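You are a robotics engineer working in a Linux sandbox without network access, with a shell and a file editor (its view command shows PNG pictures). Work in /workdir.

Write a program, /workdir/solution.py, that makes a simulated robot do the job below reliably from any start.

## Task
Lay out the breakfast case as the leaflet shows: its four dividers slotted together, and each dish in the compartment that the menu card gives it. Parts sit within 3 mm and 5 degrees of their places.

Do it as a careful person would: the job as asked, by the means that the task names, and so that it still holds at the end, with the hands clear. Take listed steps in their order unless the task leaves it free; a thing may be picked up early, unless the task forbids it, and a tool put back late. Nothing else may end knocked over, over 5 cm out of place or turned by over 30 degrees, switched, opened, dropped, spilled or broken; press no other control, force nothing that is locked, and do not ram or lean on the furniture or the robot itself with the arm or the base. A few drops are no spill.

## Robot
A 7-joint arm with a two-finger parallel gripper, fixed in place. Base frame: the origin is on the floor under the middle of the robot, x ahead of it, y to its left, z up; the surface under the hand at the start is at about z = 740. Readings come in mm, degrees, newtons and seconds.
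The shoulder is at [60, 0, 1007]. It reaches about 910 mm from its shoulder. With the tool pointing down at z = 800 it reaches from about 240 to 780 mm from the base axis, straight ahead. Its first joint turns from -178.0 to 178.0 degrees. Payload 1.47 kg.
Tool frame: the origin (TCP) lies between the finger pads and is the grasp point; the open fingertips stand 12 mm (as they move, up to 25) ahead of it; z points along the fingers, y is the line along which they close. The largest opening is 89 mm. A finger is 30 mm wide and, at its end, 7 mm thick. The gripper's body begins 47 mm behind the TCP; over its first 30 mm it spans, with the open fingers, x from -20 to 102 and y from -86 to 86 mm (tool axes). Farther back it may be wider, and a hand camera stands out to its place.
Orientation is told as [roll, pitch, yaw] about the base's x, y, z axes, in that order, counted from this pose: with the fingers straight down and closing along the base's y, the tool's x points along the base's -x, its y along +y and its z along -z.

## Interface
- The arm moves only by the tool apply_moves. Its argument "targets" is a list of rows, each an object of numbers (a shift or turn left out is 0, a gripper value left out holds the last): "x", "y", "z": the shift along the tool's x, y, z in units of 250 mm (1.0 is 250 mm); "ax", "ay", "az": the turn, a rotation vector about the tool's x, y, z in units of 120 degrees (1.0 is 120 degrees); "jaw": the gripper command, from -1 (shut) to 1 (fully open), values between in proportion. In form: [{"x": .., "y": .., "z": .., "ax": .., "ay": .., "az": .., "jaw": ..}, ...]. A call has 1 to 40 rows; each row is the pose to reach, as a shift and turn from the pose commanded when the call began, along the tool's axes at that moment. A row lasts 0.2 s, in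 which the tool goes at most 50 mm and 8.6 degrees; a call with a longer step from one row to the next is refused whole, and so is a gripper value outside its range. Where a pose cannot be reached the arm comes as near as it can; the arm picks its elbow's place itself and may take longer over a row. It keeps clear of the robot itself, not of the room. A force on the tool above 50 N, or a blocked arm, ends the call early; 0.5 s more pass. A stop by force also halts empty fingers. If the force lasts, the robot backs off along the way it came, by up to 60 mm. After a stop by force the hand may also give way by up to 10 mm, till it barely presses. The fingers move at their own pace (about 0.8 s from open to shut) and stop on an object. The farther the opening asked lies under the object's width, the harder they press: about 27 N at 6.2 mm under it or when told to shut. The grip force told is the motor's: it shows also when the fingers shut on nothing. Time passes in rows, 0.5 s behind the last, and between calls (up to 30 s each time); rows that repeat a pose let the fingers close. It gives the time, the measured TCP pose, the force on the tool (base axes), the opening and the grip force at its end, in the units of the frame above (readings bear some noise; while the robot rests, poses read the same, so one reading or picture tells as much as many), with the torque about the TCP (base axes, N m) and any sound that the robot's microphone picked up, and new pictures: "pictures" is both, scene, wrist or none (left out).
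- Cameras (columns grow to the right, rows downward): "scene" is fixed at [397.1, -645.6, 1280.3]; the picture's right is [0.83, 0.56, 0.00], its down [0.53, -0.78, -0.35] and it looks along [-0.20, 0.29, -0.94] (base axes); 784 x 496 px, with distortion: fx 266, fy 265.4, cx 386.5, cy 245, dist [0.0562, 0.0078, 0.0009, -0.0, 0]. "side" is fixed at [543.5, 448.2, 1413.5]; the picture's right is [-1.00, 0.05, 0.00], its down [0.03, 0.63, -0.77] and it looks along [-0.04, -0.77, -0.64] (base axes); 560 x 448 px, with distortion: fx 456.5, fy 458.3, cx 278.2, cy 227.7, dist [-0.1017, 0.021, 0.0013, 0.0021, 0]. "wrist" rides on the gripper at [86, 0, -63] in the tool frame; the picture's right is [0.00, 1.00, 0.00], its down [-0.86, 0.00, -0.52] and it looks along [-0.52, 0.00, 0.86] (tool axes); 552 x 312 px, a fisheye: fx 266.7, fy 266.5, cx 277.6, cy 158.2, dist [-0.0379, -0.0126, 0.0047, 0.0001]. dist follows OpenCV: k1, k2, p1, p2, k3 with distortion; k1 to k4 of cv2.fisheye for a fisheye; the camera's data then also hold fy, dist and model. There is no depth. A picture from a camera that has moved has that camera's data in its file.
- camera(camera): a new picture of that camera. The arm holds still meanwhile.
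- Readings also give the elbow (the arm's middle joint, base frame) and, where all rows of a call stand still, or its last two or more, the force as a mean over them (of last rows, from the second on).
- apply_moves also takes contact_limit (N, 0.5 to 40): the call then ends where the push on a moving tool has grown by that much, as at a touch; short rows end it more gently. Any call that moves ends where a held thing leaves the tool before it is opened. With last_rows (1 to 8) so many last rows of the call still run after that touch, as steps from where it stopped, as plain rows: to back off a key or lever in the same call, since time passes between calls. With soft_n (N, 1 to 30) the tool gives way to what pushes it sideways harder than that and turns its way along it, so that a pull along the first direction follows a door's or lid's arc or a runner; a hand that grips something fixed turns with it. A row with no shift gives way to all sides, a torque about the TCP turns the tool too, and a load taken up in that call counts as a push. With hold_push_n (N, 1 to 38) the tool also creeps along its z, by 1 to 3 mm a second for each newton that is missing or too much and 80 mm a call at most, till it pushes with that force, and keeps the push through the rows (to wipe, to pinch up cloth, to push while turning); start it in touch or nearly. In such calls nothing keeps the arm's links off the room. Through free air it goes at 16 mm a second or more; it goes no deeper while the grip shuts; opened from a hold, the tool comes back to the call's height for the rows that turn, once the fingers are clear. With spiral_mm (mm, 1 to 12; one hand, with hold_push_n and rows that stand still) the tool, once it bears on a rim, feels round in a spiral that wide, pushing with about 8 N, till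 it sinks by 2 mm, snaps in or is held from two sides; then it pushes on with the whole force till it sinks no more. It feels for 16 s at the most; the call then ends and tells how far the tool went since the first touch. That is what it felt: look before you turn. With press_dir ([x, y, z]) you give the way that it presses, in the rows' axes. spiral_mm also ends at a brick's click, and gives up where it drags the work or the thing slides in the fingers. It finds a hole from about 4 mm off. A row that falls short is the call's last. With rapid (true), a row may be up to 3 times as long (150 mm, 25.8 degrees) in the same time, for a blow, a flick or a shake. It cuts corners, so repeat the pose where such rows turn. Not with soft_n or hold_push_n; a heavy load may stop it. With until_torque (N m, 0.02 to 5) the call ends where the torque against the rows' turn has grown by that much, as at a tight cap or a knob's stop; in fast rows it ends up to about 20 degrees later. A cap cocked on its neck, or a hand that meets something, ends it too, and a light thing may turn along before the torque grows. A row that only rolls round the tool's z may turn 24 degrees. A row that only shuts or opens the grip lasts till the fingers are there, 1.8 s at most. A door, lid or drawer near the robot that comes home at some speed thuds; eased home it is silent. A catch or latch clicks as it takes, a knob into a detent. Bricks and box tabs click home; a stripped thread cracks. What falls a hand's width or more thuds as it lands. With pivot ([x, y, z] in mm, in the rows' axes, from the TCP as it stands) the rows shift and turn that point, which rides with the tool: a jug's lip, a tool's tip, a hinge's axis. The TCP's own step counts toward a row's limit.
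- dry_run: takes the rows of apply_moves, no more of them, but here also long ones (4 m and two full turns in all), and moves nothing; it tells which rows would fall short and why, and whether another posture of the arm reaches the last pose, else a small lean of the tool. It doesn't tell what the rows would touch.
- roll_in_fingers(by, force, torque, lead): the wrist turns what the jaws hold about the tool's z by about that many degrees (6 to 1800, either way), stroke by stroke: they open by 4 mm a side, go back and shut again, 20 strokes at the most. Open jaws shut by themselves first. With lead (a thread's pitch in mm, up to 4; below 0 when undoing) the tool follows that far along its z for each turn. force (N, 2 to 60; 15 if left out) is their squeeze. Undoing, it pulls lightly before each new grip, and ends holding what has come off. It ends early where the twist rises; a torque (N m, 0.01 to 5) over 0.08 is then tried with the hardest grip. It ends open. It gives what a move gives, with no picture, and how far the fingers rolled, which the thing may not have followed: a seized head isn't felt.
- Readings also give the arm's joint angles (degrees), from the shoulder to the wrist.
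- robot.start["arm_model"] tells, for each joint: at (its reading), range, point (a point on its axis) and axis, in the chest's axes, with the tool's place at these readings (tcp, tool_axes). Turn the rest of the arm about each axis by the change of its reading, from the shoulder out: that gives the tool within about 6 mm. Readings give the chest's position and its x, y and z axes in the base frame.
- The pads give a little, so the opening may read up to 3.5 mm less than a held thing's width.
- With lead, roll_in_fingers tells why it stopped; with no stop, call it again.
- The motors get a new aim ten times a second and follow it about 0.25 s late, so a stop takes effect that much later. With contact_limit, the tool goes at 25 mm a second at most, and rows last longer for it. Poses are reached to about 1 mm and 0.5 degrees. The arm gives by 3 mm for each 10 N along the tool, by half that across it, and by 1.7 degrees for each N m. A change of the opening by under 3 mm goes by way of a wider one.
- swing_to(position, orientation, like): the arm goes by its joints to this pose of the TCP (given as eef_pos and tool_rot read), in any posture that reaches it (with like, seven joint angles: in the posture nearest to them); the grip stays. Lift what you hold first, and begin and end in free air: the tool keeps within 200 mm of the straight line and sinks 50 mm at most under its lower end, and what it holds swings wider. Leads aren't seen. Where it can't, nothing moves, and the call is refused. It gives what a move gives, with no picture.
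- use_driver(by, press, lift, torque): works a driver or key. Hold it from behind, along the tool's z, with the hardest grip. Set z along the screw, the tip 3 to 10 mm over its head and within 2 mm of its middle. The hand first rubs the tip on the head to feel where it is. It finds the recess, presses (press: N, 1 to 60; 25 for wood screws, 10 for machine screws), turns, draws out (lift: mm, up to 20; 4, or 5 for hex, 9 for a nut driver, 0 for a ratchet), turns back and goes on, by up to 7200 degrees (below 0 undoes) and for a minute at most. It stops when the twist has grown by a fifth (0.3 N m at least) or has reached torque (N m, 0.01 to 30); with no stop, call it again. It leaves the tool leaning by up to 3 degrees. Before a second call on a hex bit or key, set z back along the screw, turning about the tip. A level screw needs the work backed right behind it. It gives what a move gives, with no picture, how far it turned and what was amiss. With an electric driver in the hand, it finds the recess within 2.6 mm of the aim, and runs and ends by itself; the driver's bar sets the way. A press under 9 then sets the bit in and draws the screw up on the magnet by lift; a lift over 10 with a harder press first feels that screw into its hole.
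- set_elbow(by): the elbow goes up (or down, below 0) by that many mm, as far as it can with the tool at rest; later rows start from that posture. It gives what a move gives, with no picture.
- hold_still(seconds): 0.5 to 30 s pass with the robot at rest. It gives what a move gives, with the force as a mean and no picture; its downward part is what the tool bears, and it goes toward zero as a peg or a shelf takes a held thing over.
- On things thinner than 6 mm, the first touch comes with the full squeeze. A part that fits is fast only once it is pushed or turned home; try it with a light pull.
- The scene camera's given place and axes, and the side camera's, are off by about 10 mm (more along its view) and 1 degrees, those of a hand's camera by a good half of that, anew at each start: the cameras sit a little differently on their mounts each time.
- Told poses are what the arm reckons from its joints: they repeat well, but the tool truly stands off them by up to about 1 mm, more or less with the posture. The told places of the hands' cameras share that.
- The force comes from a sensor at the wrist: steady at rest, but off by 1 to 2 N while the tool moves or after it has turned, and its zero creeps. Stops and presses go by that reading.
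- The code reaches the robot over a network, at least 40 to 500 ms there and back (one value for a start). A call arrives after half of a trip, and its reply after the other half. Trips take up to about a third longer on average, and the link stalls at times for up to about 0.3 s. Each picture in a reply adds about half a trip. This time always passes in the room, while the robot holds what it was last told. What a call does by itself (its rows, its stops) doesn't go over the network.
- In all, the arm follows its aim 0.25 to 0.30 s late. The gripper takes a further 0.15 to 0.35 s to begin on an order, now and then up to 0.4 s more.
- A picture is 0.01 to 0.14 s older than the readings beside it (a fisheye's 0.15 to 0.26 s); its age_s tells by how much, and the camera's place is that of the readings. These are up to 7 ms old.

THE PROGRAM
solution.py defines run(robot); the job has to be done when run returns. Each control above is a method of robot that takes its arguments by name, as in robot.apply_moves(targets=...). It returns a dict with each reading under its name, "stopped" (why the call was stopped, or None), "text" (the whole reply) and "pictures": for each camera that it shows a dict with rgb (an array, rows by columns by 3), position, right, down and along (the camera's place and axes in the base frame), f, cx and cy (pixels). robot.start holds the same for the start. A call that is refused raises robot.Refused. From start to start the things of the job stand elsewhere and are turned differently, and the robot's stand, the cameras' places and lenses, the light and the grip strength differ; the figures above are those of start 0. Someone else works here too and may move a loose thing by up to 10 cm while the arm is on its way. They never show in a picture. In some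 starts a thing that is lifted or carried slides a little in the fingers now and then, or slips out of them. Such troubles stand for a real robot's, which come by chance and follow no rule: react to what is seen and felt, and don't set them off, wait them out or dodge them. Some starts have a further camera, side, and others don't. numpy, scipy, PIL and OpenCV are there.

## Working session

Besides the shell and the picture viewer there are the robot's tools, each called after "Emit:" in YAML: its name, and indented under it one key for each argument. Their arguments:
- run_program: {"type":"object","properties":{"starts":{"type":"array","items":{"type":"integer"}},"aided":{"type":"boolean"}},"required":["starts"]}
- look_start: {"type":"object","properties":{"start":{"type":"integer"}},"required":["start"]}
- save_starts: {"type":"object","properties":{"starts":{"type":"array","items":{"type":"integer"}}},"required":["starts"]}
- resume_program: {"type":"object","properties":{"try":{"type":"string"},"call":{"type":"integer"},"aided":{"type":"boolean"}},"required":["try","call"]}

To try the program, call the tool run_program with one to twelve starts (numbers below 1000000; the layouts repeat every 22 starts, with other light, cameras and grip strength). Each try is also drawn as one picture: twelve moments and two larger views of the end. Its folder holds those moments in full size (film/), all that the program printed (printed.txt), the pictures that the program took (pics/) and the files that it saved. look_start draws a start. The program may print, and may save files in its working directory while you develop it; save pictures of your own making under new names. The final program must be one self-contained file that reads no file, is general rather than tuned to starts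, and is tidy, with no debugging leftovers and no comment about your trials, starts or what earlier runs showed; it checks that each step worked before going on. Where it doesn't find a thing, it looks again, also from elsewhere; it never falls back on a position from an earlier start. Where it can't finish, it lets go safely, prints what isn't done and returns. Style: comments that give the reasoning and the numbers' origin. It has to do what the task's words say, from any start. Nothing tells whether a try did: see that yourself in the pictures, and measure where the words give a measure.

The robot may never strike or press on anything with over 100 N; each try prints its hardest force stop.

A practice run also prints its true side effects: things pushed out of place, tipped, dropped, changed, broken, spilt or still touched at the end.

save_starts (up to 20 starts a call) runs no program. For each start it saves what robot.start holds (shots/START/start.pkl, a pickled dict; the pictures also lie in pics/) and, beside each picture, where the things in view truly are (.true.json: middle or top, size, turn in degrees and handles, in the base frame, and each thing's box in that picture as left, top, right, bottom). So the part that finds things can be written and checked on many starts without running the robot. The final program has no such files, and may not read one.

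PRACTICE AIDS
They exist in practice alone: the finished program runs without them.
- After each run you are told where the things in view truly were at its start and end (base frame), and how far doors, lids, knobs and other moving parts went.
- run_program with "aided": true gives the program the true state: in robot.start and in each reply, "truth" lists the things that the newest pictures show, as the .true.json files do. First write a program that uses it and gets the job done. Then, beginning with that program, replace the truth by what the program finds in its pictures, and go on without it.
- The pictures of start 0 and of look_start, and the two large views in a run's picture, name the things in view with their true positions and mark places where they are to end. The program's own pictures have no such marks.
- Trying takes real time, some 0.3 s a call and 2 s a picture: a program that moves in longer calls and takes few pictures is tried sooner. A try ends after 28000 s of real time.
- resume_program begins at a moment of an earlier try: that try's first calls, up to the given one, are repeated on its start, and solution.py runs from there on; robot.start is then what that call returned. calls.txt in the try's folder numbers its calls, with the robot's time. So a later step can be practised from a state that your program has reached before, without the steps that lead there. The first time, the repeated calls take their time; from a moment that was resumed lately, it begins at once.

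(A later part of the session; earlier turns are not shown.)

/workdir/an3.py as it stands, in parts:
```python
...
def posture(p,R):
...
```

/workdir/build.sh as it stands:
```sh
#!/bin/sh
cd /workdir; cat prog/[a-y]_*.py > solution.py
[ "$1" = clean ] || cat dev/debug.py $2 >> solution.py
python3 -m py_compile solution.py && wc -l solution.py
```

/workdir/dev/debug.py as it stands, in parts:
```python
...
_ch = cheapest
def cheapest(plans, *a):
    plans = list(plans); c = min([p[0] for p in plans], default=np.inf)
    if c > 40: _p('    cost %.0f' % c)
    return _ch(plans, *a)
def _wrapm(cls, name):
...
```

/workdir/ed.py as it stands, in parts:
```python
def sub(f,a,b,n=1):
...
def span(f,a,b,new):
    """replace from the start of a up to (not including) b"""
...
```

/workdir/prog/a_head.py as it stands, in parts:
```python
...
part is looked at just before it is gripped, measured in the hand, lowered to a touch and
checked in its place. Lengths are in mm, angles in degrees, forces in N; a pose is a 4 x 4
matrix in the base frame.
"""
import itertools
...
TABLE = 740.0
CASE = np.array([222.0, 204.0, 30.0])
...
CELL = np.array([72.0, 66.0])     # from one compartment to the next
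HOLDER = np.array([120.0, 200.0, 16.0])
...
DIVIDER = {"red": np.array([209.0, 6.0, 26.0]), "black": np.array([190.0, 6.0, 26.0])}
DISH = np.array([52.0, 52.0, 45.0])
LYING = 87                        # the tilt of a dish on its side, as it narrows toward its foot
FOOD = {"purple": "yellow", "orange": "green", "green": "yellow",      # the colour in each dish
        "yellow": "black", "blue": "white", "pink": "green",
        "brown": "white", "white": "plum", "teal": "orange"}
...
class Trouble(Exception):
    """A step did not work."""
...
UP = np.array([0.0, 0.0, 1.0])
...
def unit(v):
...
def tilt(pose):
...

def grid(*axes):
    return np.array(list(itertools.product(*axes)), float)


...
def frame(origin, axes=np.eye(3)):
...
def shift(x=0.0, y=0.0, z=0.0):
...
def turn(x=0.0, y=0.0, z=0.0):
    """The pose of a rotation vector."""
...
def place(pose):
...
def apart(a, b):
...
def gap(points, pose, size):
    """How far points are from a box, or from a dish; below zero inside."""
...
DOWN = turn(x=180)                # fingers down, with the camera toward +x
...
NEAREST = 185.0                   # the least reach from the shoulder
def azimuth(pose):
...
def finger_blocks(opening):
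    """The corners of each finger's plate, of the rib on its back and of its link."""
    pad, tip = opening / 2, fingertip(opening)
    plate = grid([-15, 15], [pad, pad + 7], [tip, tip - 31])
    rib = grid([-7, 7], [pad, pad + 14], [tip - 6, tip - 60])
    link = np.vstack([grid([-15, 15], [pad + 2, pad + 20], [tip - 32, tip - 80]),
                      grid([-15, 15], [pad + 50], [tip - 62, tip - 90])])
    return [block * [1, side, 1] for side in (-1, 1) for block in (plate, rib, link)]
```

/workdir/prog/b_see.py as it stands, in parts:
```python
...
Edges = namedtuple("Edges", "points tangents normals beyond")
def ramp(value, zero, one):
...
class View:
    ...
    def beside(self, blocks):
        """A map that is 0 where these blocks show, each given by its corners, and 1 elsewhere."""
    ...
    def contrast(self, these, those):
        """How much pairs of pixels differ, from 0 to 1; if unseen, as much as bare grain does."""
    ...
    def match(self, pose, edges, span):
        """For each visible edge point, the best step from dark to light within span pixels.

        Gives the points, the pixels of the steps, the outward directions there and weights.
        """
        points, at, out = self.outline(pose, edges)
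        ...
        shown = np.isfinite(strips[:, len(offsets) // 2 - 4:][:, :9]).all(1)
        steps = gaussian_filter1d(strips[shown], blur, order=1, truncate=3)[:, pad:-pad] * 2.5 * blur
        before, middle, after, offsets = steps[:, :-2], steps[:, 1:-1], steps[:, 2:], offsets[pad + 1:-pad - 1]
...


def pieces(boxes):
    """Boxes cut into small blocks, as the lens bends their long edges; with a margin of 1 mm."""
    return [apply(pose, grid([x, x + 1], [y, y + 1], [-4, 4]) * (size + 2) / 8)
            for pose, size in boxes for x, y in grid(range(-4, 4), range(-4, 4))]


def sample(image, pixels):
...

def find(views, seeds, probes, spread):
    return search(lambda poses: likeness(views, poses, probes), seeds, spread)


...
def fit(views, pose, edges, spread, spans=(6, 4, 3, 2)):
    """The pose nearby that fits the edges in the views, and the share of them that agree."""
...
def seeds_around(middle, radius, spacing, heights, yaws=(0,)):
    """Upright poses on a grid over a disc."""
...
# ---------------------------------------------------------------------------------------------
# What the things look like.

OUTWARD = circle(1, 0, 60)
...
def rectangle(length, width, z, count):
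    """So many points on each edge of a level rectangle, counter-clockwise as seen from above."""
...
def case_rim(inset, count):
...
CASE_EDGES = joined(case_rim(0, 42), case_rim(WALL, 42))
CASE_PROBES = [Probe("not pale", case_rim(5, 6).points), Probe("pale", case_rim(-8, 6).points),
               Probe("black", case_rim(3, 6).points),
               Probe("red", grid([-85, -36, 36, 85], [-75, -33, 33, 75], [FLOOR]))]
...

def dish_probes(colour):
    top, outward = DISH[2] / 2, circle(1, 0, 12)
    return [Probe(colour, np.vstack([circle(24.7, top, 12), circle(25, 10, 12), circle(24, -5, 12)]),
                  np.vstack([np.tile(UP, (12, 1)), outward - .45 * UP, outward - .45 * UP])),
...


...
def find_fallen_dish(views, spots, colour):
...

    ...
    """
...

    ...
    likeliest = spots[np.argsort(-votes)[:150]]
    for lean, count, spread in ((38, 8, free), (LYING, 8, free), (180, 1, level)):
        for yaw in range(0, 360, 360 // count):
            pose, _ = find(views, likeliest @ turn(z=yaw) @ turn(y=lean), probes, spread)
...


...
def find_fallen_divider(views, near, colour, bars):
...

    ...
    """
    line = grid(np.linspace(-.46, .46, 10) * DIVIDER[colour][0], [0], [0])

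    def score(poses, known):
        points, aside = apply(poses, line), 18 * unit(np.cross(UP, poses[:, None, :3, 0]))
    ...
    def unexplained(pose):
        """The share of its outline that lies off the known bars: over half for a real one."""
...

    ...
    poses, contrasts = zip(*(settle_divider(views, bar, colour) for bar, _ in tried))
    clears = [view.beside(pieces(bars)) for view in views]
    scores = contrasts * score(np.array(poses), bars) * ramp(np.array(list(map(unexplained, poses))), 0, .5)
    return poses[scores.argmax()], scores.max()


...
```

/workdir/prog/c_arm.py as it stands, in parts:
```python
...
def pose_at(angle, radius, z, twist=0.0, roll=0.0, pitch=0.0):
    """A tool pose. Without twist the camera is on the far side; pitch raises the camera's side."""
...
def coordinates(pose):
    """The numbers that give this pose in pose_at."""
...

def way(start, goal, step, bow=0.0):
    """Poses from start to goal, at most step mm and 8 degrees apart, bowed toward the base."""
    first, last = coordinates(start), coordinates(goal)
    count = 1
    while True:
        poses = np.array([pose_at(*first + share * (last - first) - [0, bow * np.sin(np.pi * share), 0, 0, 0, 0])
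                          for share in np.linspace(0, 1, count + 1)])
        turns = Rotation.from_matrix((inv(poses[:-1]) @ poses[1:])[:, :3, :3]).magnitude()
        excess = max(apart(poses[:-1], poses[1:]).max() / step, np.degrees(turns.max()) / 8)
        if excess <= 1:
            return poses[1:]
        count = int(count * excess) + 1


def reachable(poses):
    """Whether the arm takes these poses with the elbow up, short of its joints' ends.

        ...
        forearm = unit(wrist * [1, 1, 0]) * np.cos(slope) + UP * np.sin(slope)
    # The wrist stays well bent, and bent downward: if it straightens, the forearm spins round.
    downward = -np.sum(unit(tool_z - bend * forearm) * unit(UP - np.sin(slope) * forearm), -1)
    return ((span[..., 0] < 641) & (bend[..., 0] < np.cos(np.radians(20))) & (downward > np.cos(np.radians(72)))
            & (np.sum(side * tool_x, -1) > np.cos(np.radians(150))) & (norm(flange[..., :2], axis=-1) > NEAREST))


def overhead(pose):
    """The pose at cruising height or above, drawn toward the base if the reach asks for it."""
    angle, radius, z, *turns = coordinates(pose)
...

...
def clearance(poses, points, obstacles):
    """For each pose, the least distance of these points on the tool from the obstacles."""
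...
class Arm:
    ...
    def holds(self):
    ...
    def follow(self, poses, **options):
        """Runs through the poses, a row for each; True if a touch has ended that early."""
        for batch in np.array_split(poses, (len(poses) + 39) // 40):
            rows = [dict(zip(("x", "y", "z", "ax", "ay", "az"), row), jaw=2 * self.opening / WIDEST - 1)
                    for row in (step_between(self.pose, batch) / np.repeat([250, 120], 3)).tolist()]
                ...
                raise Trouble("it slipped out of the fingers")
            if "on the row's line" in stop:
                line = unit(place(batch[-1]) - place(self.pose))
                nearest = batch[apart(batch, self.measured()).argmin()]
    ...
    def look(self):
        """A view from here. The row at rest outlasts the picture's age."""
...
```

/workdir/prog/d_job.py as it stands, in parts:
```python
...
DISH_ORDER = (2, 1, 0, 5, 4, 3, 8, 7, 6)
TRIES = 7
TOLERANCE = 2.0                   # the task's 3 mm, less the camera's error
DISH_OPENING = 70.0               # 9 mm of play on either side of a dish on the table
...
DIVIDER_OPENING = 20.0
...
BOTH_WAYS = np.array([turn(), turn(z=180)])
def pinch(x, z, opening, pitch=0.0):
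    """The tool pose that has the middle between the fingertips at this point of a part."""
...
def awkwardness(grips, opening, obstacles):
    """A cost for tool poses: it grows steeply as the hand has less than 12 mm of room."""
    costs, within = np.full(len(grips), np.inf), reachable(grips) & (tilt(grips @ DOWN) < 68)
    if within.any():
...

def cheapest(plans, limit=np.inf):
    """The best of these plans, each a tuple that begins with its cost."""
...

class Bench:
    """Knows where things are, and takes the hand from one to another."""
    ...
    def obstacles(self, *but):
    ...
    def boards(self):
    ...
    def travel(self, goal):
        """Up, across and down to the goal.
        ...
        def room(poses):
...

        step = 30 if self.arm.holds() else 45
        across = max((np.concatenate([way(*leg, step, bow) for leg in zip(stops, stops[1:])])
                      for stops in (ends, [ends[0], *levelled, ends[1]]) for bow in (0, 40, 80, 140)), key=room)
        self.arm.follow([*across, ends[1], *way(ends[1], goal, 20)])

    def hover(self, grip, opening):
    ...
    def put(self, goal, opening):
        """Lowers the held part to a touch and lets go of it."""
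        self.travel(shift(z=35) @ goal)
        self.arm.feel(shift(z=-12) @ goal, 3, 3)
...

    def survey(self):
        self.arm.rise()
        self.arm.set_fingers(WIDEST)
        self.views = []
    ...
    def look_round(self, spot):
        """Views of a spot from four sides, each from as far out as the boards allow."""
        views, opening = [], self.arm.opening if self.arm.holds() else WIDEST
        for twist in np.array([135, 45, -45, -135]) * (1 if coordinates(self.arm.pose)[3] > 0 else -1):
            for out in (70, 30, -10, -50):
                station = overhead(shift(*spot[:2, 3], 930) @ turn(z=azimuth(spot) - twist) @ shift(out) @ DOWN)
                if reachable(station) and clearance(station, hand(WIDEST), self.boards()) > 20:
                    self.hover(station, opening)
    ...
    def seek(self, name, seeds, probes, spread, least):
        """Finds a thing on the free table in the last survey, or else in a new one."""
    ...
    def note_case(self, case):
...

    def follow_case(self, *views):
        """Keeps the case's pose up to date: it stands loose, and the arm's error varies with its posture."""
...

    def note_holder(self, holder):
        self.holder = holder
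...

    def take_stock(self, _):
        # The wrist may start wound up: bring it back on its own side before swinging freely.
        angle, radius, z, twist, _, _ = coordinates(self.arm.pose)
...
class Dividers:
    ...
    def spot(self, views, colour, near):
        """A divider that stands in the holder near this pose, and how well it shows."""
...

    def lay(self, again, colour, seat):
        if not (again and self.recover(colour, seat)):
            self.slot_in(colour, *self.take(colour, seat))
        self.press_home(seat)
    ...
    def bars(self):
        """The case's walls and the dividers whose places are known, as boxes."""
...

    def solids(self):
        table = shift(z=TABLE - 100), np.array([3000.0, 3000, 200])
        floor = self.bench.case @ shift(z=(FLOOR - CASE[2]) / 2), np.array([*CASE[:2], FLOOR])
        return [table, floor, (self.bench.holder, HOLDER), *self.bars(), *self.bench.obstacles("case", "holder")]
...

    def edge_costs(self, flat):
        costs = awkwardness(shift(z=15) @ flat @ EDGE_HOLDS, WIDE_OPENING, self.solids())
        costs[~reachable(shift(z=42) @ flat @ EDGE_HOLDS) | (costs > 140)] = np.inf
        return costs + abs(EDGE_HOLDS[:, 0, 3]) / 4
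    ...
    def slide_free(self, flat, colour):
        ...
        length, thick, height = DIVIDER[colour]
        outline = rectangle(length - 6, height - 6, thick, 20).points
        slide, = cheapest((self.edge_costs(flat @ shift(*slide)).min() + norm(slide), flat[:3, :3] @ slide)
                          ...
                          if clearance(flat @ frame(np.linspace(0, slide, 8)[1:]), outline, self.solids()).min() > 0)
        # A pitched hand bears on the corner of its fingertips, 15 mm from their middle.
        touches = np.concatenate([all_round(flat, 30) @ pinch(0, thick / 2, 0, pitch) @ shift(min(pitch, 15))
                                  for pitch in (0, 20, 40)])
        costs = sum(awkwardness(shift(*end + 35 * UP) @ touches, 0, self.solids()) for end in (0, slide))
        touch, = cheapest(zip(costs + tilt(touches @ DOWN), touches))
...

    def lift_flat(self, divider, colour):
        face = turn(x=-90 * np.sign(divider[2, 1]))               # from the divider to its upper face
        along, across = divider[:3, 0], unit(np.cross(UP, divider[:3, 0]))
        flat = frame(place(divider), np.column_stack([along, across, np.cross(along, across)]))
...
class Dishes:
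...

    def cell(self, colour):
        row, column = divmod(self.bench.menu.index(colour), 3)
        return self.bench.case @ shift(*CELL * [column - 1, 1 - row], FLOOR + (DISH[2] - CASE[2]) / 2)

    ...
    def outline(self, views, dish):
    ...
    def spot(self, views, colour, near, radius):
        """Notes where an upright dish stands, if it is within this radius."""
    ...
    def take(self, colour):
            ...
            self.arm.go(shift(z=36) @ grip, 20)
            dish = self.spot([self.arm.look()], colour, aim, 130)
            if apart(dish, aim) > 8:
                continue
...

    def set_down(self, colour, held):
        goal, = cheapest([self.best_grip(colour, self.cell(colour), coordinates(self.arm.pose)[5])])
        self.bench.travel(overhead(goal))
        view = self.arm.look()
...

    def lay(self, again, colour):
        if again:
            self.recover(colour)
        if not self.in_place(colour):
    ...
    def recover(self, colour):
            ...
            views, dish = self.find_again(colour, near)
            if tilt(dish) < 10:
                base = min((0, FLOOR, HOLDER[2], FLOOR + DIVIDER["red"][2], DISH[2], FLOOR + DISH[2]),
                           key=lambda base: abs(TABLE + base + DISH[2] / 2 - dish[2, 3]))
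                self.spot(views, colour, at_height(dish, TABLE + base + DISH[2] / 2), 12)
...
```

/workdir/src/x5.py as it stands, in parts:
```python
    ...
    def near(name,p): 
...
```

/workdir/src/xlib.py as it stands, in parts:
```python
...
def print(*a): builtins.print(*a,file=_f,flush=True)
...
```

Emit:
run_program:
  starts: [125,126,129,131]
  aided: true

```text
start 125: the program ran to its end; ended at 761 s after 374 calls; force stops 0; side effects: none; picture: runs/022_start125/film.png
truly, at the start (base frame, mm): black lacquer breakfast case middle [597.0, 116.0, 755.0], turned -84.0 degrees; long red divider middle [391.0, 361.0, 761.0], turned -71.0 degrees; short black divider middle [489.0, 394.0, 761.0], turned -71.0 degrees; long red divider middle [440.0, 378.0, 761.0], turned -71.0 degrees; short black divider middle [538.0, 411.0, 761.0], turned -71.0 degrees; brown dish middle [694.0, -241.0, 762.0], turned -115.0 degrees; white dish middle [596.0, -229.0, 762.0], turned 91.0 degrees; teal dish middle [423.0, 18.0, 762.0], turned -19.0 degrees; yellow dish middle [632.0, -83.0, 762.0], turned 18.0 degrees; blue dish middle [750.0, -65.0, 762.0], turned 124.0 degrees; pink dish middle [579.0, -330.0, 762.0], turned 77.0 degrees; purple dish middle [489.0, -216.0, 762.0], turned -139.0 degrees; orange dish middle [435.0, -76.0, 762.0], turned -15.0 degrees; green dish middle [430.0, 150.0, 762.0], turned 0.0 degrees; divider holder middle [465.0, 386.0, 748.0], turned -71.0 degrees
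truly, at the end (base frame, mm): black lacquer breakfast case middle [639.0, 90.0, 755.0], turned -85.0 degrees; long red divider middle [672.0, 93.0, 761.0], turned -85.0 degrees; short black divider middle [642.0, 54.0, 761.0], turned -175.0 degrees; long red divider middle [606.0, 87.0, 761.0], turned -85.0 degrees; short black divider middle [636.0, 126.0, 761.0], turned -175.0 degrees; brown dish middle [567.0, 155.0, 770.0], turned -134.0 degrees; white dish middle [574.0, 84.0, 770.0], turned 79.0 degrees; teal dish middle [581.0, 12.0, 770.0], turned -19.0 degrees; yellow dish middle [633.0, 161.0, 770.0], turned -12.0 degrees; blue dish middle [640.0, 90.0, 770.0], turned 124.0 degrees; pink dish middle [645.0, 18.0, 770.0], turned 105.0 degrees; purple dish middle [697.0, 168.0, 770.0], turned -61.0 degrees; orange dish middle [705.0, 96.0, 770.0], turned 6.0 degrees; green dish middle [711.0, 23.0, 770.0], turned -25.0 degrees; leaflet middle [910.0, 143.0, 873.0], turned -92.0 degrees; divider holder middle [429.0, 374.0, 748.0], turned -71.0 degrees
SHOVED 209.0
SHOVED 222.0
right short divider: the case has been moved
SHOVED 222.0
blue dish: the case has been moved
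The breakfast case is laid out.

start 126: the program ran to its end; ended at 716 s after 387 calls; force stops 0; side effects: none; picture: runs/022_start126/film.png
truly, at the start (base frame, mm): black lacquer breakfast case middle [538.0, -415.0, 755.0], turned -117.0 degrees; long red divider middle [644.0, -139.0, 761.0], turned -129.0 degrees; short black divider middle [725.0, -203.0, 761.0], turned -129.0 degrees; long red divider middle [685.0, -171.0, 761.0], turned -129.0 degrees; short black divider middle [766.0, -236.0, 761.0], turned -129.0 degrees; brown dish middle [374.0, -574.0, 762.0], turned -118.0 degrees; white dish middle [250.0, -406.0, 762.0], turned -6.0 degrees; teal dish middle [271.0, -551.0, 762.0], turned -135.0 degrees; yellow dish middle [271.0, -678.0, 762.0], turned -145.0 degrees; blue dish middle [429.0, -190.0, 762.0], turned 113.0 degrees; pink dish middle [353.0, -308.0, 762.0], turned 0.0 degrees; purple dish middle [205.0, -617.0, 762.0], turned -4.0 degrees; orange dish middle [423.0, -646.0, 762.0], turned -67.0 degrees; green dish middle [89.0, -551.0, 762.0], turned -43.0 degrees; divider holder middle [705.0, -187.0, 748.0], turned -129.0 degrees
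truly, at the end (base frame, mm): black lacquer breakfast case middle [554.0, -450.0, 755.0], turned -117.0 degrees; long red divider middle [583.0, -465.0, 761.0], turned 63.0 degrees; short black divider middle [538.0, -482.0, 761.0], turned 152.0 degrees; long red divider middle [525.0, -435.0, 761.0], turned 63.0 degrees; short black divider middle [571.0, -418.0, 761.0], turned 153.0 degrees; brown dish middle [529.0, -357.0, 770.0], turned -125.0 degrees; white dish middle [496.0, -421.0, 770.0], turned -6.0 degrees; teal dish middle [463.0, -484.0, 770.0], turned -111.0 degrees; yellow dish middle [587.0, -387.0, 770.0], turned -61.0 degrees; blue dish middle [554.0, -451.0, 770.0], turned 77.0 degrees; pink dish middle [522.0, -514.0, 770.0], turned 1.0 degrees; purple dish middle [645.0, -416.0, 770.0], turned -3.0 degrees; orange dish middle [613.0, -480.0, 770.0], turned -84.0 degrees; green dish middle [580.0, -543.0, 770.0], turned 1.0 degrees; leaflet middle [778.0, -561.0, 873.0], turned -138.0 degrees; divider holder middle [731.0, -209.0, 748.0], turned -129.0 degrees
SHOVED 209.0
SHOVED 222.0
right short divider: the fingers did not shut on it
right short divider: the case has been moved
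SHOVED 222.0
blue dish: the case has been moved
The breakfast case is laid out.

start 129: the program ran to its end; ended at 994 s after 488 calls; force stops 0; side effects: none; picture: runs/022_start129/film.png
truly, at the start (base frame, mm): black lacquer breakfast case middle [541.0, 115.0, 755.0], turned -96.0 degrees; long red divider middle [470.0, 367.0, 761.0], turned -92.0 degrees; short black divider middle [574.0, 364.0, 761.0], turned -92.0 degrees; long red divider middle [522.0, 365.0, 761.0], turned -92.0 degrees; short black divider middle [626.0, 363.0, 761.0], turned -92.0 degrees; brown dish middle [651.0, -196.0, 762.0], turned 27.0 degrees; white dish middle [656.0, -366.0, 762.0], turned -117.0 degrees; teal dish middle [550.0, -94.0, 762.0], turned -43.0 degrees; yellow dish middle [657.0, -73.0, 762.0], turned -19.0 degrees; blue dish middle [709.0, 56.0, 762.0], turned 166.0 degrees; pink dish middle [516.0, -213.0, 762.0], turned 111.0 degrees; purple dish middle [509.0, -345.0, 762.0], turned -101.0 degrees; orange dish middle [378.0, 31.0, 762.0], turned -112.0 degrees; green dish middle [403.0, -137.0, 762.0], turned -132.0 degrees; divider holder middle [548.0, 365.0, 748.0], turned -92.0 degrees
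truly, at the end (base frame, mm): black lacquer breakfast case middle [566.0, 81.0, 755.0], turned -94.0 degrees; long red divider middle [600.0, 79.0, 761.0], turned -94.0 degrees; short black divider middle [564.0, 46.0, 761.0], turned 176.0 degrees; long red divider middle [534.0, 83.0, 761.0], turned -94.0 degrees; short black divider middle [569.0, 117.0, 761.0], turned 176.0 degrees; brown dish middle [506.0, 157.0, 770.0], turned -109.0 degrees; white dish middle [501.0, 85.0, 770.0], turned -52.0 degrees; teal dish middle [497.0, 13.0, 770.0], turned -30.0 degrees; yellow dish middle [572.0, 153.0, 770.0], turned 64.0 degrees; blue dish middle [567.0, 81.0, 770.0], turned -164.0 degrees; pink dish middle [562.0, 10.0, 770.0], turned 144.0 degrees; purple dish middle [637.0, 149.0, 770.0], turned -55.0 degrees; orange dish middle [633.0, 77.0, 770.0], turned -78.0 degrees; green dish middle [628.0, 5.0, 770.0], turned -108.0 degrees; leaflet middle [887.0, 122.0, 873.0], turned -92.0 degrees; divider holder middle [583.0, 364.0, 748.0], turned -91.0 degrees
SHOVED 209.0
SHOVED 222.0
right short divider: the fingers did not shut on it
right short divider: the case has been moved
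purple dish: it slipped out of the fingers
SHOVED 222.0
blue dish: the case has been moved
brown dish: it slipped out of the fingers
The breakfast case is laid out.

start 131: the program ran to its end; ended at 822 s after 401 calls; force stops 0; side effects: none; picture: runs/022_start131/film.png
truly, at the start (base frame, mm): black lacquer breakfast case middle [438.0, 96.0, 755.0], turned 7.0 degrees; long red divider middle [444.0, 485.0, 761.0], turned -123.0 degrees; short black divider middle [531.0, 428.0, 761.0], turned -123.0 degrees; long red divider middle [487.0, 456.0, 761.0], turned -123.0 degrees; short black divider middle [574.0, 399.0, 761.0], turned -123.0 degrees; brown dish middle [458.0, -225.0, 762.0], turned 99.0 degrees; white dish middle [624.0, 75.0, 762.0], turned 63.0 degrees; teal dish middle [631.0, -49.0, 762.0], turned 5.0 degrees; yellow dish middle [721.0, -86.0, 762.0], turned -144.0 degrees; blue dish middle [627.0, 192.0, 762.0], turned -153.0 degrees; pink dish middle [352.0, -102.0, 762.0], turned 124.0 degrees; purple dish middle [582.0, -236.0, 762.0], turned -155.0 degrees; orange dish middle [733.0, 101.0, 762.0], turned 101.0 degrees; green dish middle [459.0, -90.0, 762.0], turned 138.0 degrees
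truly, at the end (base frame, mm): black lacquer breakfast case middle [473.0, 72.0, 755.0], turned 9.0 degrees; long red divider middle [468.0, 104.0, 761.0], turned -171.0 degrees; short black divider middle [509.0, 77.0, 761.0], turned -81.0 degrees; long red divider middle [478.0, 39.0, 761.0], turned -171.0 degrees; short black divider middle [438.0, 66.0, 761.0], turned -81.0 degrees; brown dish middle [412.0, -4.0, 770.0], turned -72.0 degrees; white dish middle [484.0, 8.0, 770.0], turned 116.0 degrees; teal dish middle [553.0, 18.0, 770.0], turned -37.0 degrees; yellow dish middle [402.0, 61.0, 770.0], turned -177.0 degrees; blue dish middle [473.0, 71.0, 770.0], turned 147.0 degrees; pink dish middle [544.0, 83.0, 770.0], turned -144.0 degrees; purple dish middle [391.0, 126.0, 770.0], turned -106.0 degrees; orange dish middle [463.0, 137.0, 770.0], turned 116.0 degrees; green dish middle [532.0, 148.0, 770.0], turned -171.0 degrees
SHOVED 209.0
SHOVED 222.0
right short divider: the case has been moved
SHOVED 222.0
blue dish: the case has been moved
yellow dish: it slipped out of the fingers
The breakfast case is laid out.
```

```bash
cd /workdir && ./build.sh clean && awk 'length>110{print FILENAME":"FNR": "length": "$0}' prog/*.py | sed 's/  */ /g' | cut -c6-190; awk 'length>100' solution.py | wc -l; python3 -m pyflakes solution.py 2>&1 | head; python3 - <<'E'
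import ast,re
s=open('/workdir/solution.py').read(); t=ast.parse(s)
names=[n.name for n in ast.walk(t) if isinstance(n,(ast.FunctionDef,ast.ClassDef))]+[x.id for n in t.body if isinstance(n,ast.Assign) for x in n.targets if isinstance(x,ast.Name)]
print([n for n in names if len(re.findall(r'\b'+n+r'\b',s))<2])
E
```

```text
1595 solution.py
b_see.py:119: 111: before, middle, after, offsets = steps[:, :-2], steps[:, 1:-1], steps[:, 2:], offsets[pad + 1:-pad - 1]
b_see.py:121: 124: refined = np.nan_to_num(offsets + np.clip((after - before) / (8 * middle - 4 * (before + after) + 1e-9), -.25, .25))
b_see.py:381: 115: corners = np.array([[near, 0, top], [near, 0, 0], [far, 0, 0], [far, 0, top], [half, 0, top], [half, 0, -top]])
b_see.py:387: 111: parts += [Edges(*np.broadcast_arrays(points + thick * face, along, face, np.cross(along, [0, top, 0])))
b_see.py:426: 118: return np.hstack([[[0]], *(sample(clear, at[None]) for clear, at in zip(clears, outlines) if len(at))]).mean()
c_arm.py:28: 113: poses = np.array([pose_at(*first + share * (last - first) - [0, bow * np.sin(np.pi * share), 0, 0, 0, 0])
c_arm.py:56: 112: return ((span[..., 0] < 641) & (bend[..., 0] < np.cos(np.radians(20))) & (downward > np.cos(np.radians(72)))
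c_arm.py:57: 113: & (np.sum(side * tool_x, -1) > np.cos(np.radians(150))) & (norm(flange[..., :2], axis=-1) > NEAREST))
d_job.py:57: 114: EDGE_HOLDS = np.concatenate([BOTH_WAYS @ pinch(x, -7, DIVIDER["red"][2]) for x in (0, -15, 15, -55, 55, -80, 80)])
d_job.py:109: 112: for stops in (ends, [ends[0], *levelled, ends[1]]) for bow in (0, 40, 80, 140)), key=room)
d_job.py:155: 112: station = overhead(shift(*spot[:2, 3], 930) @ turn(z=azimuth(spot) - twist) @ shift(out) @ DOWN)
d_job.py:253: 119: self.things[colour] = self.seek(f"{colour} dish", seeds, dish_probes(colour), [5, 5, 0, 0, 0, 0], .6), DISH
d_job.py:364: 113: return [table, floor, (self.bench.holder, HOLDER), *self.bars(), *self.bench.obstacles("case", "holder")]
d_job.py:408: 111: costs = awkwardness(shift(z=35) @ homes, DIVIDER_OPENING, self.bench.boards()) + 4 * abs(options[:, 1])
d_job.py:458: 117: if clearance(flat @ frame(np.linspace(0, slide, 8)[1:]), outline, self.solids()).min() > 0)
d_job.py:543: 111: dish, score = find(views, seeds_around(place(near), radius, 6, near[2, 3]), probes, [3, 3, 0, 0, 0, 0])
d_job.py:669: 117: spots = frame(np.unique((self.bench.ground / 25).round() * [25, 25, 0], axis=0) + (TABLE + DISH[2] / 2) * UP)
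d_job.py:692: 111: effort = (abs(pitch - 10) + abs(later - 10)) / 2 + 3 * raised ** 2 + 4 * (widest - opening)
d_job.py:699: 114: goals = np.array([pose_at(azimuth(spot), 0, 0, twist, pitch=pitch) for twist in range(-120, 121, 20)])
104
python3.13: No module named pyflakes
['run']
```

```bash
cd /workdir && cp -r prog prog_bak3 && python3 - <<'E'
from ed import *
# ---- a_head
f='a_head.py'
sub(f,'''checked in its place. Lengths are in mm, angles in degrees, forces in N; a pose is a 4 x 4
matrix in the base frame.
''','''checked in its place. A part that is lost on the way is sought, set right and laid again.

Lengths are in mm, angles in degrees, forces in N. A pose is a 4 x 4 matrix in the base frame.
A spread is how far a pose may be off, as three shifts and three turns in its own frame.
''')
sub(f,'''def grid(*axes):
''','''def grid(*axes):
    """All combinations of these values, a row for each."""
''')
sub(f,'''    """The corners of each finger's plate, of the rib on its back and of its link."""''','''    """The corners of each finger's plate (30 by 7), and of its rib and link as the camera sees them."""''')
# ---- b_see
f='b_see.py'
span(f,'        steps = gaussian_filter1d','''

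def pieces''','''        # Scaled so that a sharp step gives its height; one of .12 of the table's white counts fully.
        steps = gaussian_filter1d(strips[shown], blur, order=1, truncate=3)[:, pad:-pad] * 2.5 * blur
        before, middle, after = steps[:, :-2], steps[:, 1:-1], steps[:, 2:]
        offsets = offsets[pad + 1:-pad - 1]
        peaks = np.where((middle > before) & (middle > after), middle, 0) * (1 - .3 * (offsets / span) ** 2)
        vertex = (after - before) / (8 * middle - 4 * (before + after) + 1e-9)       # of a parabola
        refined = np.nan_to_num(offsets + np.clip(vertex, -.25, .25))
        offset = np.take_along_axis(refined, peaks.argmax(1)[:, None], 1)
        return points[shown], at[shown] + offset * out[shown], out[shown], ramp(peaks.max(1), .02, .12)
''')
sub(f,'''    corners = np.array([[near, 0, top], [near, 0, 0], [far, 0, 0], [far, 0, top], [half, 0, top], [half, 0, -top]])
''','''    corners = np.array([[near, 0, top], [near, 0, 0], [far, 0, 0], [far, 0, top],
                        [half, 0, top], [half, 0, -top]])
''')
sub(f,'''        parts += [Edges(*np.broadcast_arrays(points + thick * face, along, face, np.cross(along, [0, top, 0])))
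''','''        outward = np.cross(along, [0, top, 0])
        parts += [Edges(*np.broadcast_arrays(points + thick * face, along, face, outward))
''')
sub(f,'''        return np.hstack([[[0]], *(sample(clear, at[None]) for clear, at in zip(clears, outlines) if len(at))]).mean()
''','''        off = [sample(clear, at[None]) for clear, at in zip(clears, outlines) if len(at)]
        return np.hstack(off).mean() if off else 0
''')
sub(f,'''    clears = [view.beside(pieces(bars)) for view in views]
    scores = contrasts * score(np.array(poses), bars) * ramp(np.array(list(map(unexplained, poses))), 0, .5)
''','''    scores = score(np.array(poses), bars) * contrasts * [ramp(unexplained(pose), 0, .5) for pose in poses]
''')
sub(f,'''    line = grid(np.linspace(-.46, .46, 10) * DIVIDER[colour][0], [0], [0])
''','''    line = grid(np.linspace(-.46, .46, 10) * DIVIDER[colour][0], [0], [0])
    clears = [view.beside(pieces(bars)) for view in views]
''')
sub(f,'''def find(views, seeds, probes, spread):
''','''def find(views, seeds, probes, spread):
    """The pose at which the probes fit best, and how well: about .8 or more for a thing in plain view."""
''')
sub(f,'''# What the things look like.
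''','''# What the things look like, with the measures taken from close views of them.
''')
sub(f,'''def dish_probes(colour):
''','''def dish_probes(colour):
    """An upright dish: its glaze, its food and its inner wall; last, the table behind it."""
''')
sub(f,'''    for lean, count, spread in ((38, 8, free), (LYING, 8, free), (180, 1, level)):
''','''    # It may be propped on a divider, lie on its side, or stand upside down.
    for lean, count, spread in ((38, 8, free), (LYING, 8, free), (180, 1, level)):
''')
# ---- c_arm
f='c_arm.py'
span(f,'def way(','def reachable','''def way(start, goal, step, bow=0.0):
    """Poses from start to goal, bowed toward the base, at most step mm and a row's 8 degrees apart."""
    first, last = coordinates(start), coordinates(goal)
    inward = np.array([0, -bow, 0, 0, 0, 0])
    count = 1
    while True:
        poses = np.array([pose_at(*first + share * (last - first) + np.sin(np.pi * share) * inward)
                          for share in np.linspace(0, 1, count + 1)])
        turns = Rotation.from_matrix((inv(poses[:-1]) @ poses[1:])[:, :3, :3]).magnitude()
        excess = max(apart(poses[:-1], poses[1:]).max() / step, np.degrees(turns.max()) / 8)
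        if excess <= 1:
            return poses[1:]
        count = int(count * excess) + 1


''')
span(f,'''    # The wrist stays well bent''','def overhead','''    # The wrist stays well bent, and bent downward: if it straightens, the forearm spins round.
    downward = -np.sum(unit(tool_z - bend * forearm) * unit(UP - np.sin(slope) * forearm), -1)
    bent = (bend[..., 0] < np.cos(np.radians(20))) & (downward > np.cos(np.radians(72)))
    unwound = np.sum(side * tool_x, -1) > np.cos(np.radians(150))
    return bent & unwound & (span[..., 0] < 298 + 351 - 8) & (norm(flange[..., :2], axis=-1) > NEAREST)


''')
sub(f,'''        for batch in np.array_split(poses, (len(poses) + 39) // 40):
''','''        # A call takes 40 rows, in units of 250 mm and 120 degrees.
        for batch in np.array_split(poses, (len(poses) + 39) // 40):
''')
sub(f,'''            if "on the row's line" in stop:
''','''            if "on the row's line" in stop:                       # a touch: the aim rests on the way
''')
# ---- d_job
f='d_job.py'
sub(f,'''TRIES = 7
''','''TRIES = 7                         # a fallen part may take several moves, and may slip again
''')
sub(f,'''EDGE_HOLDS = np.concatenate([BOTH_WAYS @ pinch(x, -7, DIVIDER["red"][2]) for x in (0, -15, 15, -55, 55, -80, 80)])''','''EDGE_HOLDS = np.concatenate([BOTH_WAYS @ pinch(x, -7, DIVIDER["red"][2])
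                             for x in (0, -15, 15, -55, 55, -80, 80)])''')
sub(f,'''    """A cost for tool poses: it grows steeply as the hand has less than 12 mm of room."""
''','''    """A cost for tool poses: it grows with the wrist's twist, and as the hand has under 12 mm of room.

    A touch would cost 144.
    """
''')
span(f,'def cheapest','class Bench','''def cheapest(plans):
    """The best of these plans, each a tuple that begins with its cost."""
    cost, *plan = min(plans, key=lambda plan: plan[0], default=[np.inf])
    if cost == np.inf:
        raise Trouble("the hand cannot get there")
    return plan


''')
sub(f,'''        step = 30 if self.arm.holds() else 45
        across = max((np.concatenate([way(*leg, step, bow) for leg in zip(stops, stops[1:])])
                      for stops in (ends, [ends[0], *levelled, ends[1]]) for bow in (0, 40, 80, 140)), key=room)
        self.arm.follow([*across, ends[1], *way(ends[1], goal, 20)])
''','''        step = 30 if self.arm.holds() else 45                     # 150 or 225 mm a second
        ways = [np.concatenate([way(*leg, step, bow) for leg in itertools.pairwise(stops)])
                for stops in (ends, [ends[0], *levelled, ends[1]]) for bow in (0, 40, 80, 140)]
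        self.arm.follow([*max(ways, key=room), ends[1], *way(ends[1], goal, 20)])
''')
sub(f,'''        """Lowers the held part to a touch and lets go of it."""
''','''        """Lowers the held part to a touch (3 N, just above the sensor's error) and lets go of it."""
''')
sub(f,'''    def survey(self):
''','''    def survey(self):
        """Views of the whole table. The first ones are reached by the joints, from whatever posture."""
''')
sub(f,'''        for twist in np.array([135, 45, -45, -135]) * (1 if coordinates(self.arm.pose)[3] > 0 else -1):
            for out in (70, 30, -10, -50):
                station = overhead(shift(*spot[:2, 3], 930) @ turn(z=azimuth(spot) - twist) @ shift(out) @ DOWN)
''','''        above = shift(*spot[:2, 3], TABLE + 190)                  # 70 out from here, it is mid-picture
        for twist in np.array([135, 45, -45, -135]) * (1 if coordinates(self.arm.pose)[3] > 0 else -1):
            for out in (70, 30, -10, -50):
                station = overhead(above @ turn(z=azimuth(spot) - twist) @ shift(out) @ DOWN)
''')
sub(f,'''            self.things[colour] = self.seek(f"{colour} dish", seeds, dish_probes(colour), [5, 5, 0, 0, 0, 0], .6), DISH
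''','''            dish = self.seek(f"{colour} dish", seeds, dish_probes(colour), [5, 5, 0, 0, 0, 0], .6)
            self.things[colour] = dish, DISH
''')
sub(f,'''    def take_stock(self, _):
''','''    def take_stock(self, _again):
        """Finds everything, with seeds all over the arm's reach, and reads the menu."""
''')
sub(f,'''        return [table, floor, (self.bench.holder, HOLDER), *self.bars(), *self.bench.obstacles("case", "holder")]
''','''        holder = self.bench.holder, HOLDER
        return [table, floor, holder, *self.bars(), *self.bench.obstacles("case", "holder")]
''')
sub(f,'''    def solids(self):
''','''    def solids(self):
        """The obstacles in more detail, for a hand that goes low among them."""
''')
sub(f,'''        costs = awkwardness(shift(z=35) @ homes, DIVIDER_OPENING, self.bench.boards()) + 4 * abs(options[:, 1])
''','''        costs = awkwardness(shift(z=35) @ homes, DIVIDER_OPENING, self.bench.boards())
        costs += 4 * abs(options[:, 1])
''')
span(f,'''        outline = rectangle(length - 6''','''        # A pitched hand bears''','''        outline, solids = rectangle(length - 6, height - 6, thick, 20).points, self.solids()
        slides = [slide for slide in grid(range(-75, 76, 25), range(-66, 67, 22), [0])
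                  if clearance(flat @ frame(np.linspace(0, slide, 8)[1:]), outline, solids).min() > 0]
        slide, = cheapest((self.edge_costs(flat @ shift(*slide)).min() + norm(slide), flat[:3, :3] @ slide)
                          for slide in slides)
''')
sub(f,'''@ touches, 0, self.solids()) for end in (0, slide))''','''@ touches, 0, solids) for end in (0, slide))''')
sub(f,'''        dish, score = find(views, seeds_around(place(near), radius, 6, near[2, 3]), probes, [3, 3, 0, 0, 0, 0])
''','''        seeds = seeds_around(place(near), radius, 6, near[2, 3])
        dish, score = find(views, seeds, probes, [3, 3, 0, 0, 0, 0])
''')
sub(f,'''        spots = frame(np.unique((self.bench.ground / 25).round() * [25, 25, 0], axis=0) + (TABLE + DISH[2] / 2) * UP)
''','''        ground = np.unique((self.bench.ground / 25).round() * [25, 25, 0], axis=0)
        spots = frame(ground + (TABLE + DISH[2] / 2) * UP)
''')
sub(f,'''                    effort = (abs(pitch - 10) + abs(later - 10)) / 2 + 3 * raised ** 2 + 4 * (widest - opening)
                    yield cost + outcome + effort, grip, opening, later, lean
''','''                    effort = (abs(pitch - 10) + abs(later - 10)) / 2
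                    risk = 3 * raised ** 2 + 4 * (widest - opening)
                    yield cost + outcome + effort + risk, grip, opening, later, lean
''')
sub(f,'''            goals = np.array([pose_at(azimuth(spot), 0, 0, twist, pitch=pitch) for twist in range(-120, 121, 20)])
''','''            goals = np.array([pose_at(azimuth(spot), 0, 0, twist, pitch=pitch)
                              for twist in range(-120, 121, 20)])
''')
sub(f,'''    def lay(self, again, colour, seat):
''','''    def lay(self, again, colour, seat):
        """Seats a divider. After a failed try, it first finds out where that has left things."""
''')
sub(f,'''    def edge_costs(self, flat):
''','''    def edge_costs(self, flat):
        """What each of the grips across a flat divider costs."""
''')
sub(f,'''    def lift_flat(self, divider, colour):
''','''    def lift_flat(self, divider, colour):
        """Brings a flat divider one move nearer to where it can be pinched."""
''')
sub(f,'''    def cell(self, colour):
''','''    def cell(self, colour):
        """Where the menu card has this dish."""
''')
sub(f,'''    def set_down(self, colour, held):
''','''    def set_down(self, colour, held):
        """Measures the held dish and the case in one picture, and lowers it to the floor of its cell."""
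''')
sub(f,'''    def lay(self, again, colour):
''','''    def lay(self, again, colour):
        """Puts a dish in its place and looks whether it stands there."""
''')
sub(f,'''            dish = self.spot([self.arm.look()], colour, aim, 130)
''','''            dish = self.spot([self.arm.look()], colour, aim, 130)     # it may have been moved by 100
''')
sub(f,'''            if tilt(dish) < 10:
                base = min(''','''            if tilt(dish) < 10:
                # It stands on the table, the case's floor, the holder, the dividers or another dish.
                base = min(''')
span(f,'''    def follow_case(self, *views):''','''    def note_holder''','''    def find_moved_case(self):
        """Looks round for the case, and comes back to where the hand was."""
        here = self.arm.pose
        views = self.look_round(self.case)
        self.travel(here)
        seeds = self.case @ seeds_around([0, 0], 130, 7, 0, range(-40, 41, 5))
        case, _ = find(views, seeds, CASE_PROBES, [4, 4, 0, 0, 0, 2])
        case, _ = fit(views, case, case_rim(0, 42), [8, 8, 0, 0, 0, 3], (16, 10, 6, 4))
        case, agreement = fit(views, case, CASE_EDGES, [3, 3, 0, 0, 0, 1.5], (3, 2))
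        if agreement < .22:
            raise Trouble("the case was not found again")
        return case

    def follow_case(self, *views):
        """Updates the case's pose: it stands loose, and the arm's error varies with its posture."""
        before, view = self.case, views[-1]
        case, agreement = fit(views, before, CASE_EDGES, [3, 3, 0, 0, 0, 1.5], (4, 3, 2))
        _, at, out = view.outline(inv(view.camera) @ case, case_rim(0, 42))
        # In its place, a quarter or more of the rim agrees, and its outer edge has a contrast of .8.
        if agreement < .22 or view.contrast(at[None] - 2 * out, at[None] + 2 * out).mean() < .68:
            case = self.find_moved_case()
        self.note_case(case)
        if apart(case @ BOTH_WAYS @ shift(*CELL), before @ BOTH_WAYS @ shift(*CELL)).max() > 6:
            for colour in FOOD:
                dish, _ = self.things[colour]
                if gap(place(dish)[None], before, CASE)[0] < 5:
                    self.things[colour] = case @ inv(before) @ dish, DISH
            raise Trouble("the case has been moved")

''')
E
sed -i 's/^def cheapest(plans, \*a):/def cheapest(plans):/; s/return _ch(plans, \*a)/return _ch(plans)/' dev/debug.py; ./build.sh; awk 'length>110{print FILENAME":"FNR": "length}' prog/*.py
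```

```text
1716 solution.py
```

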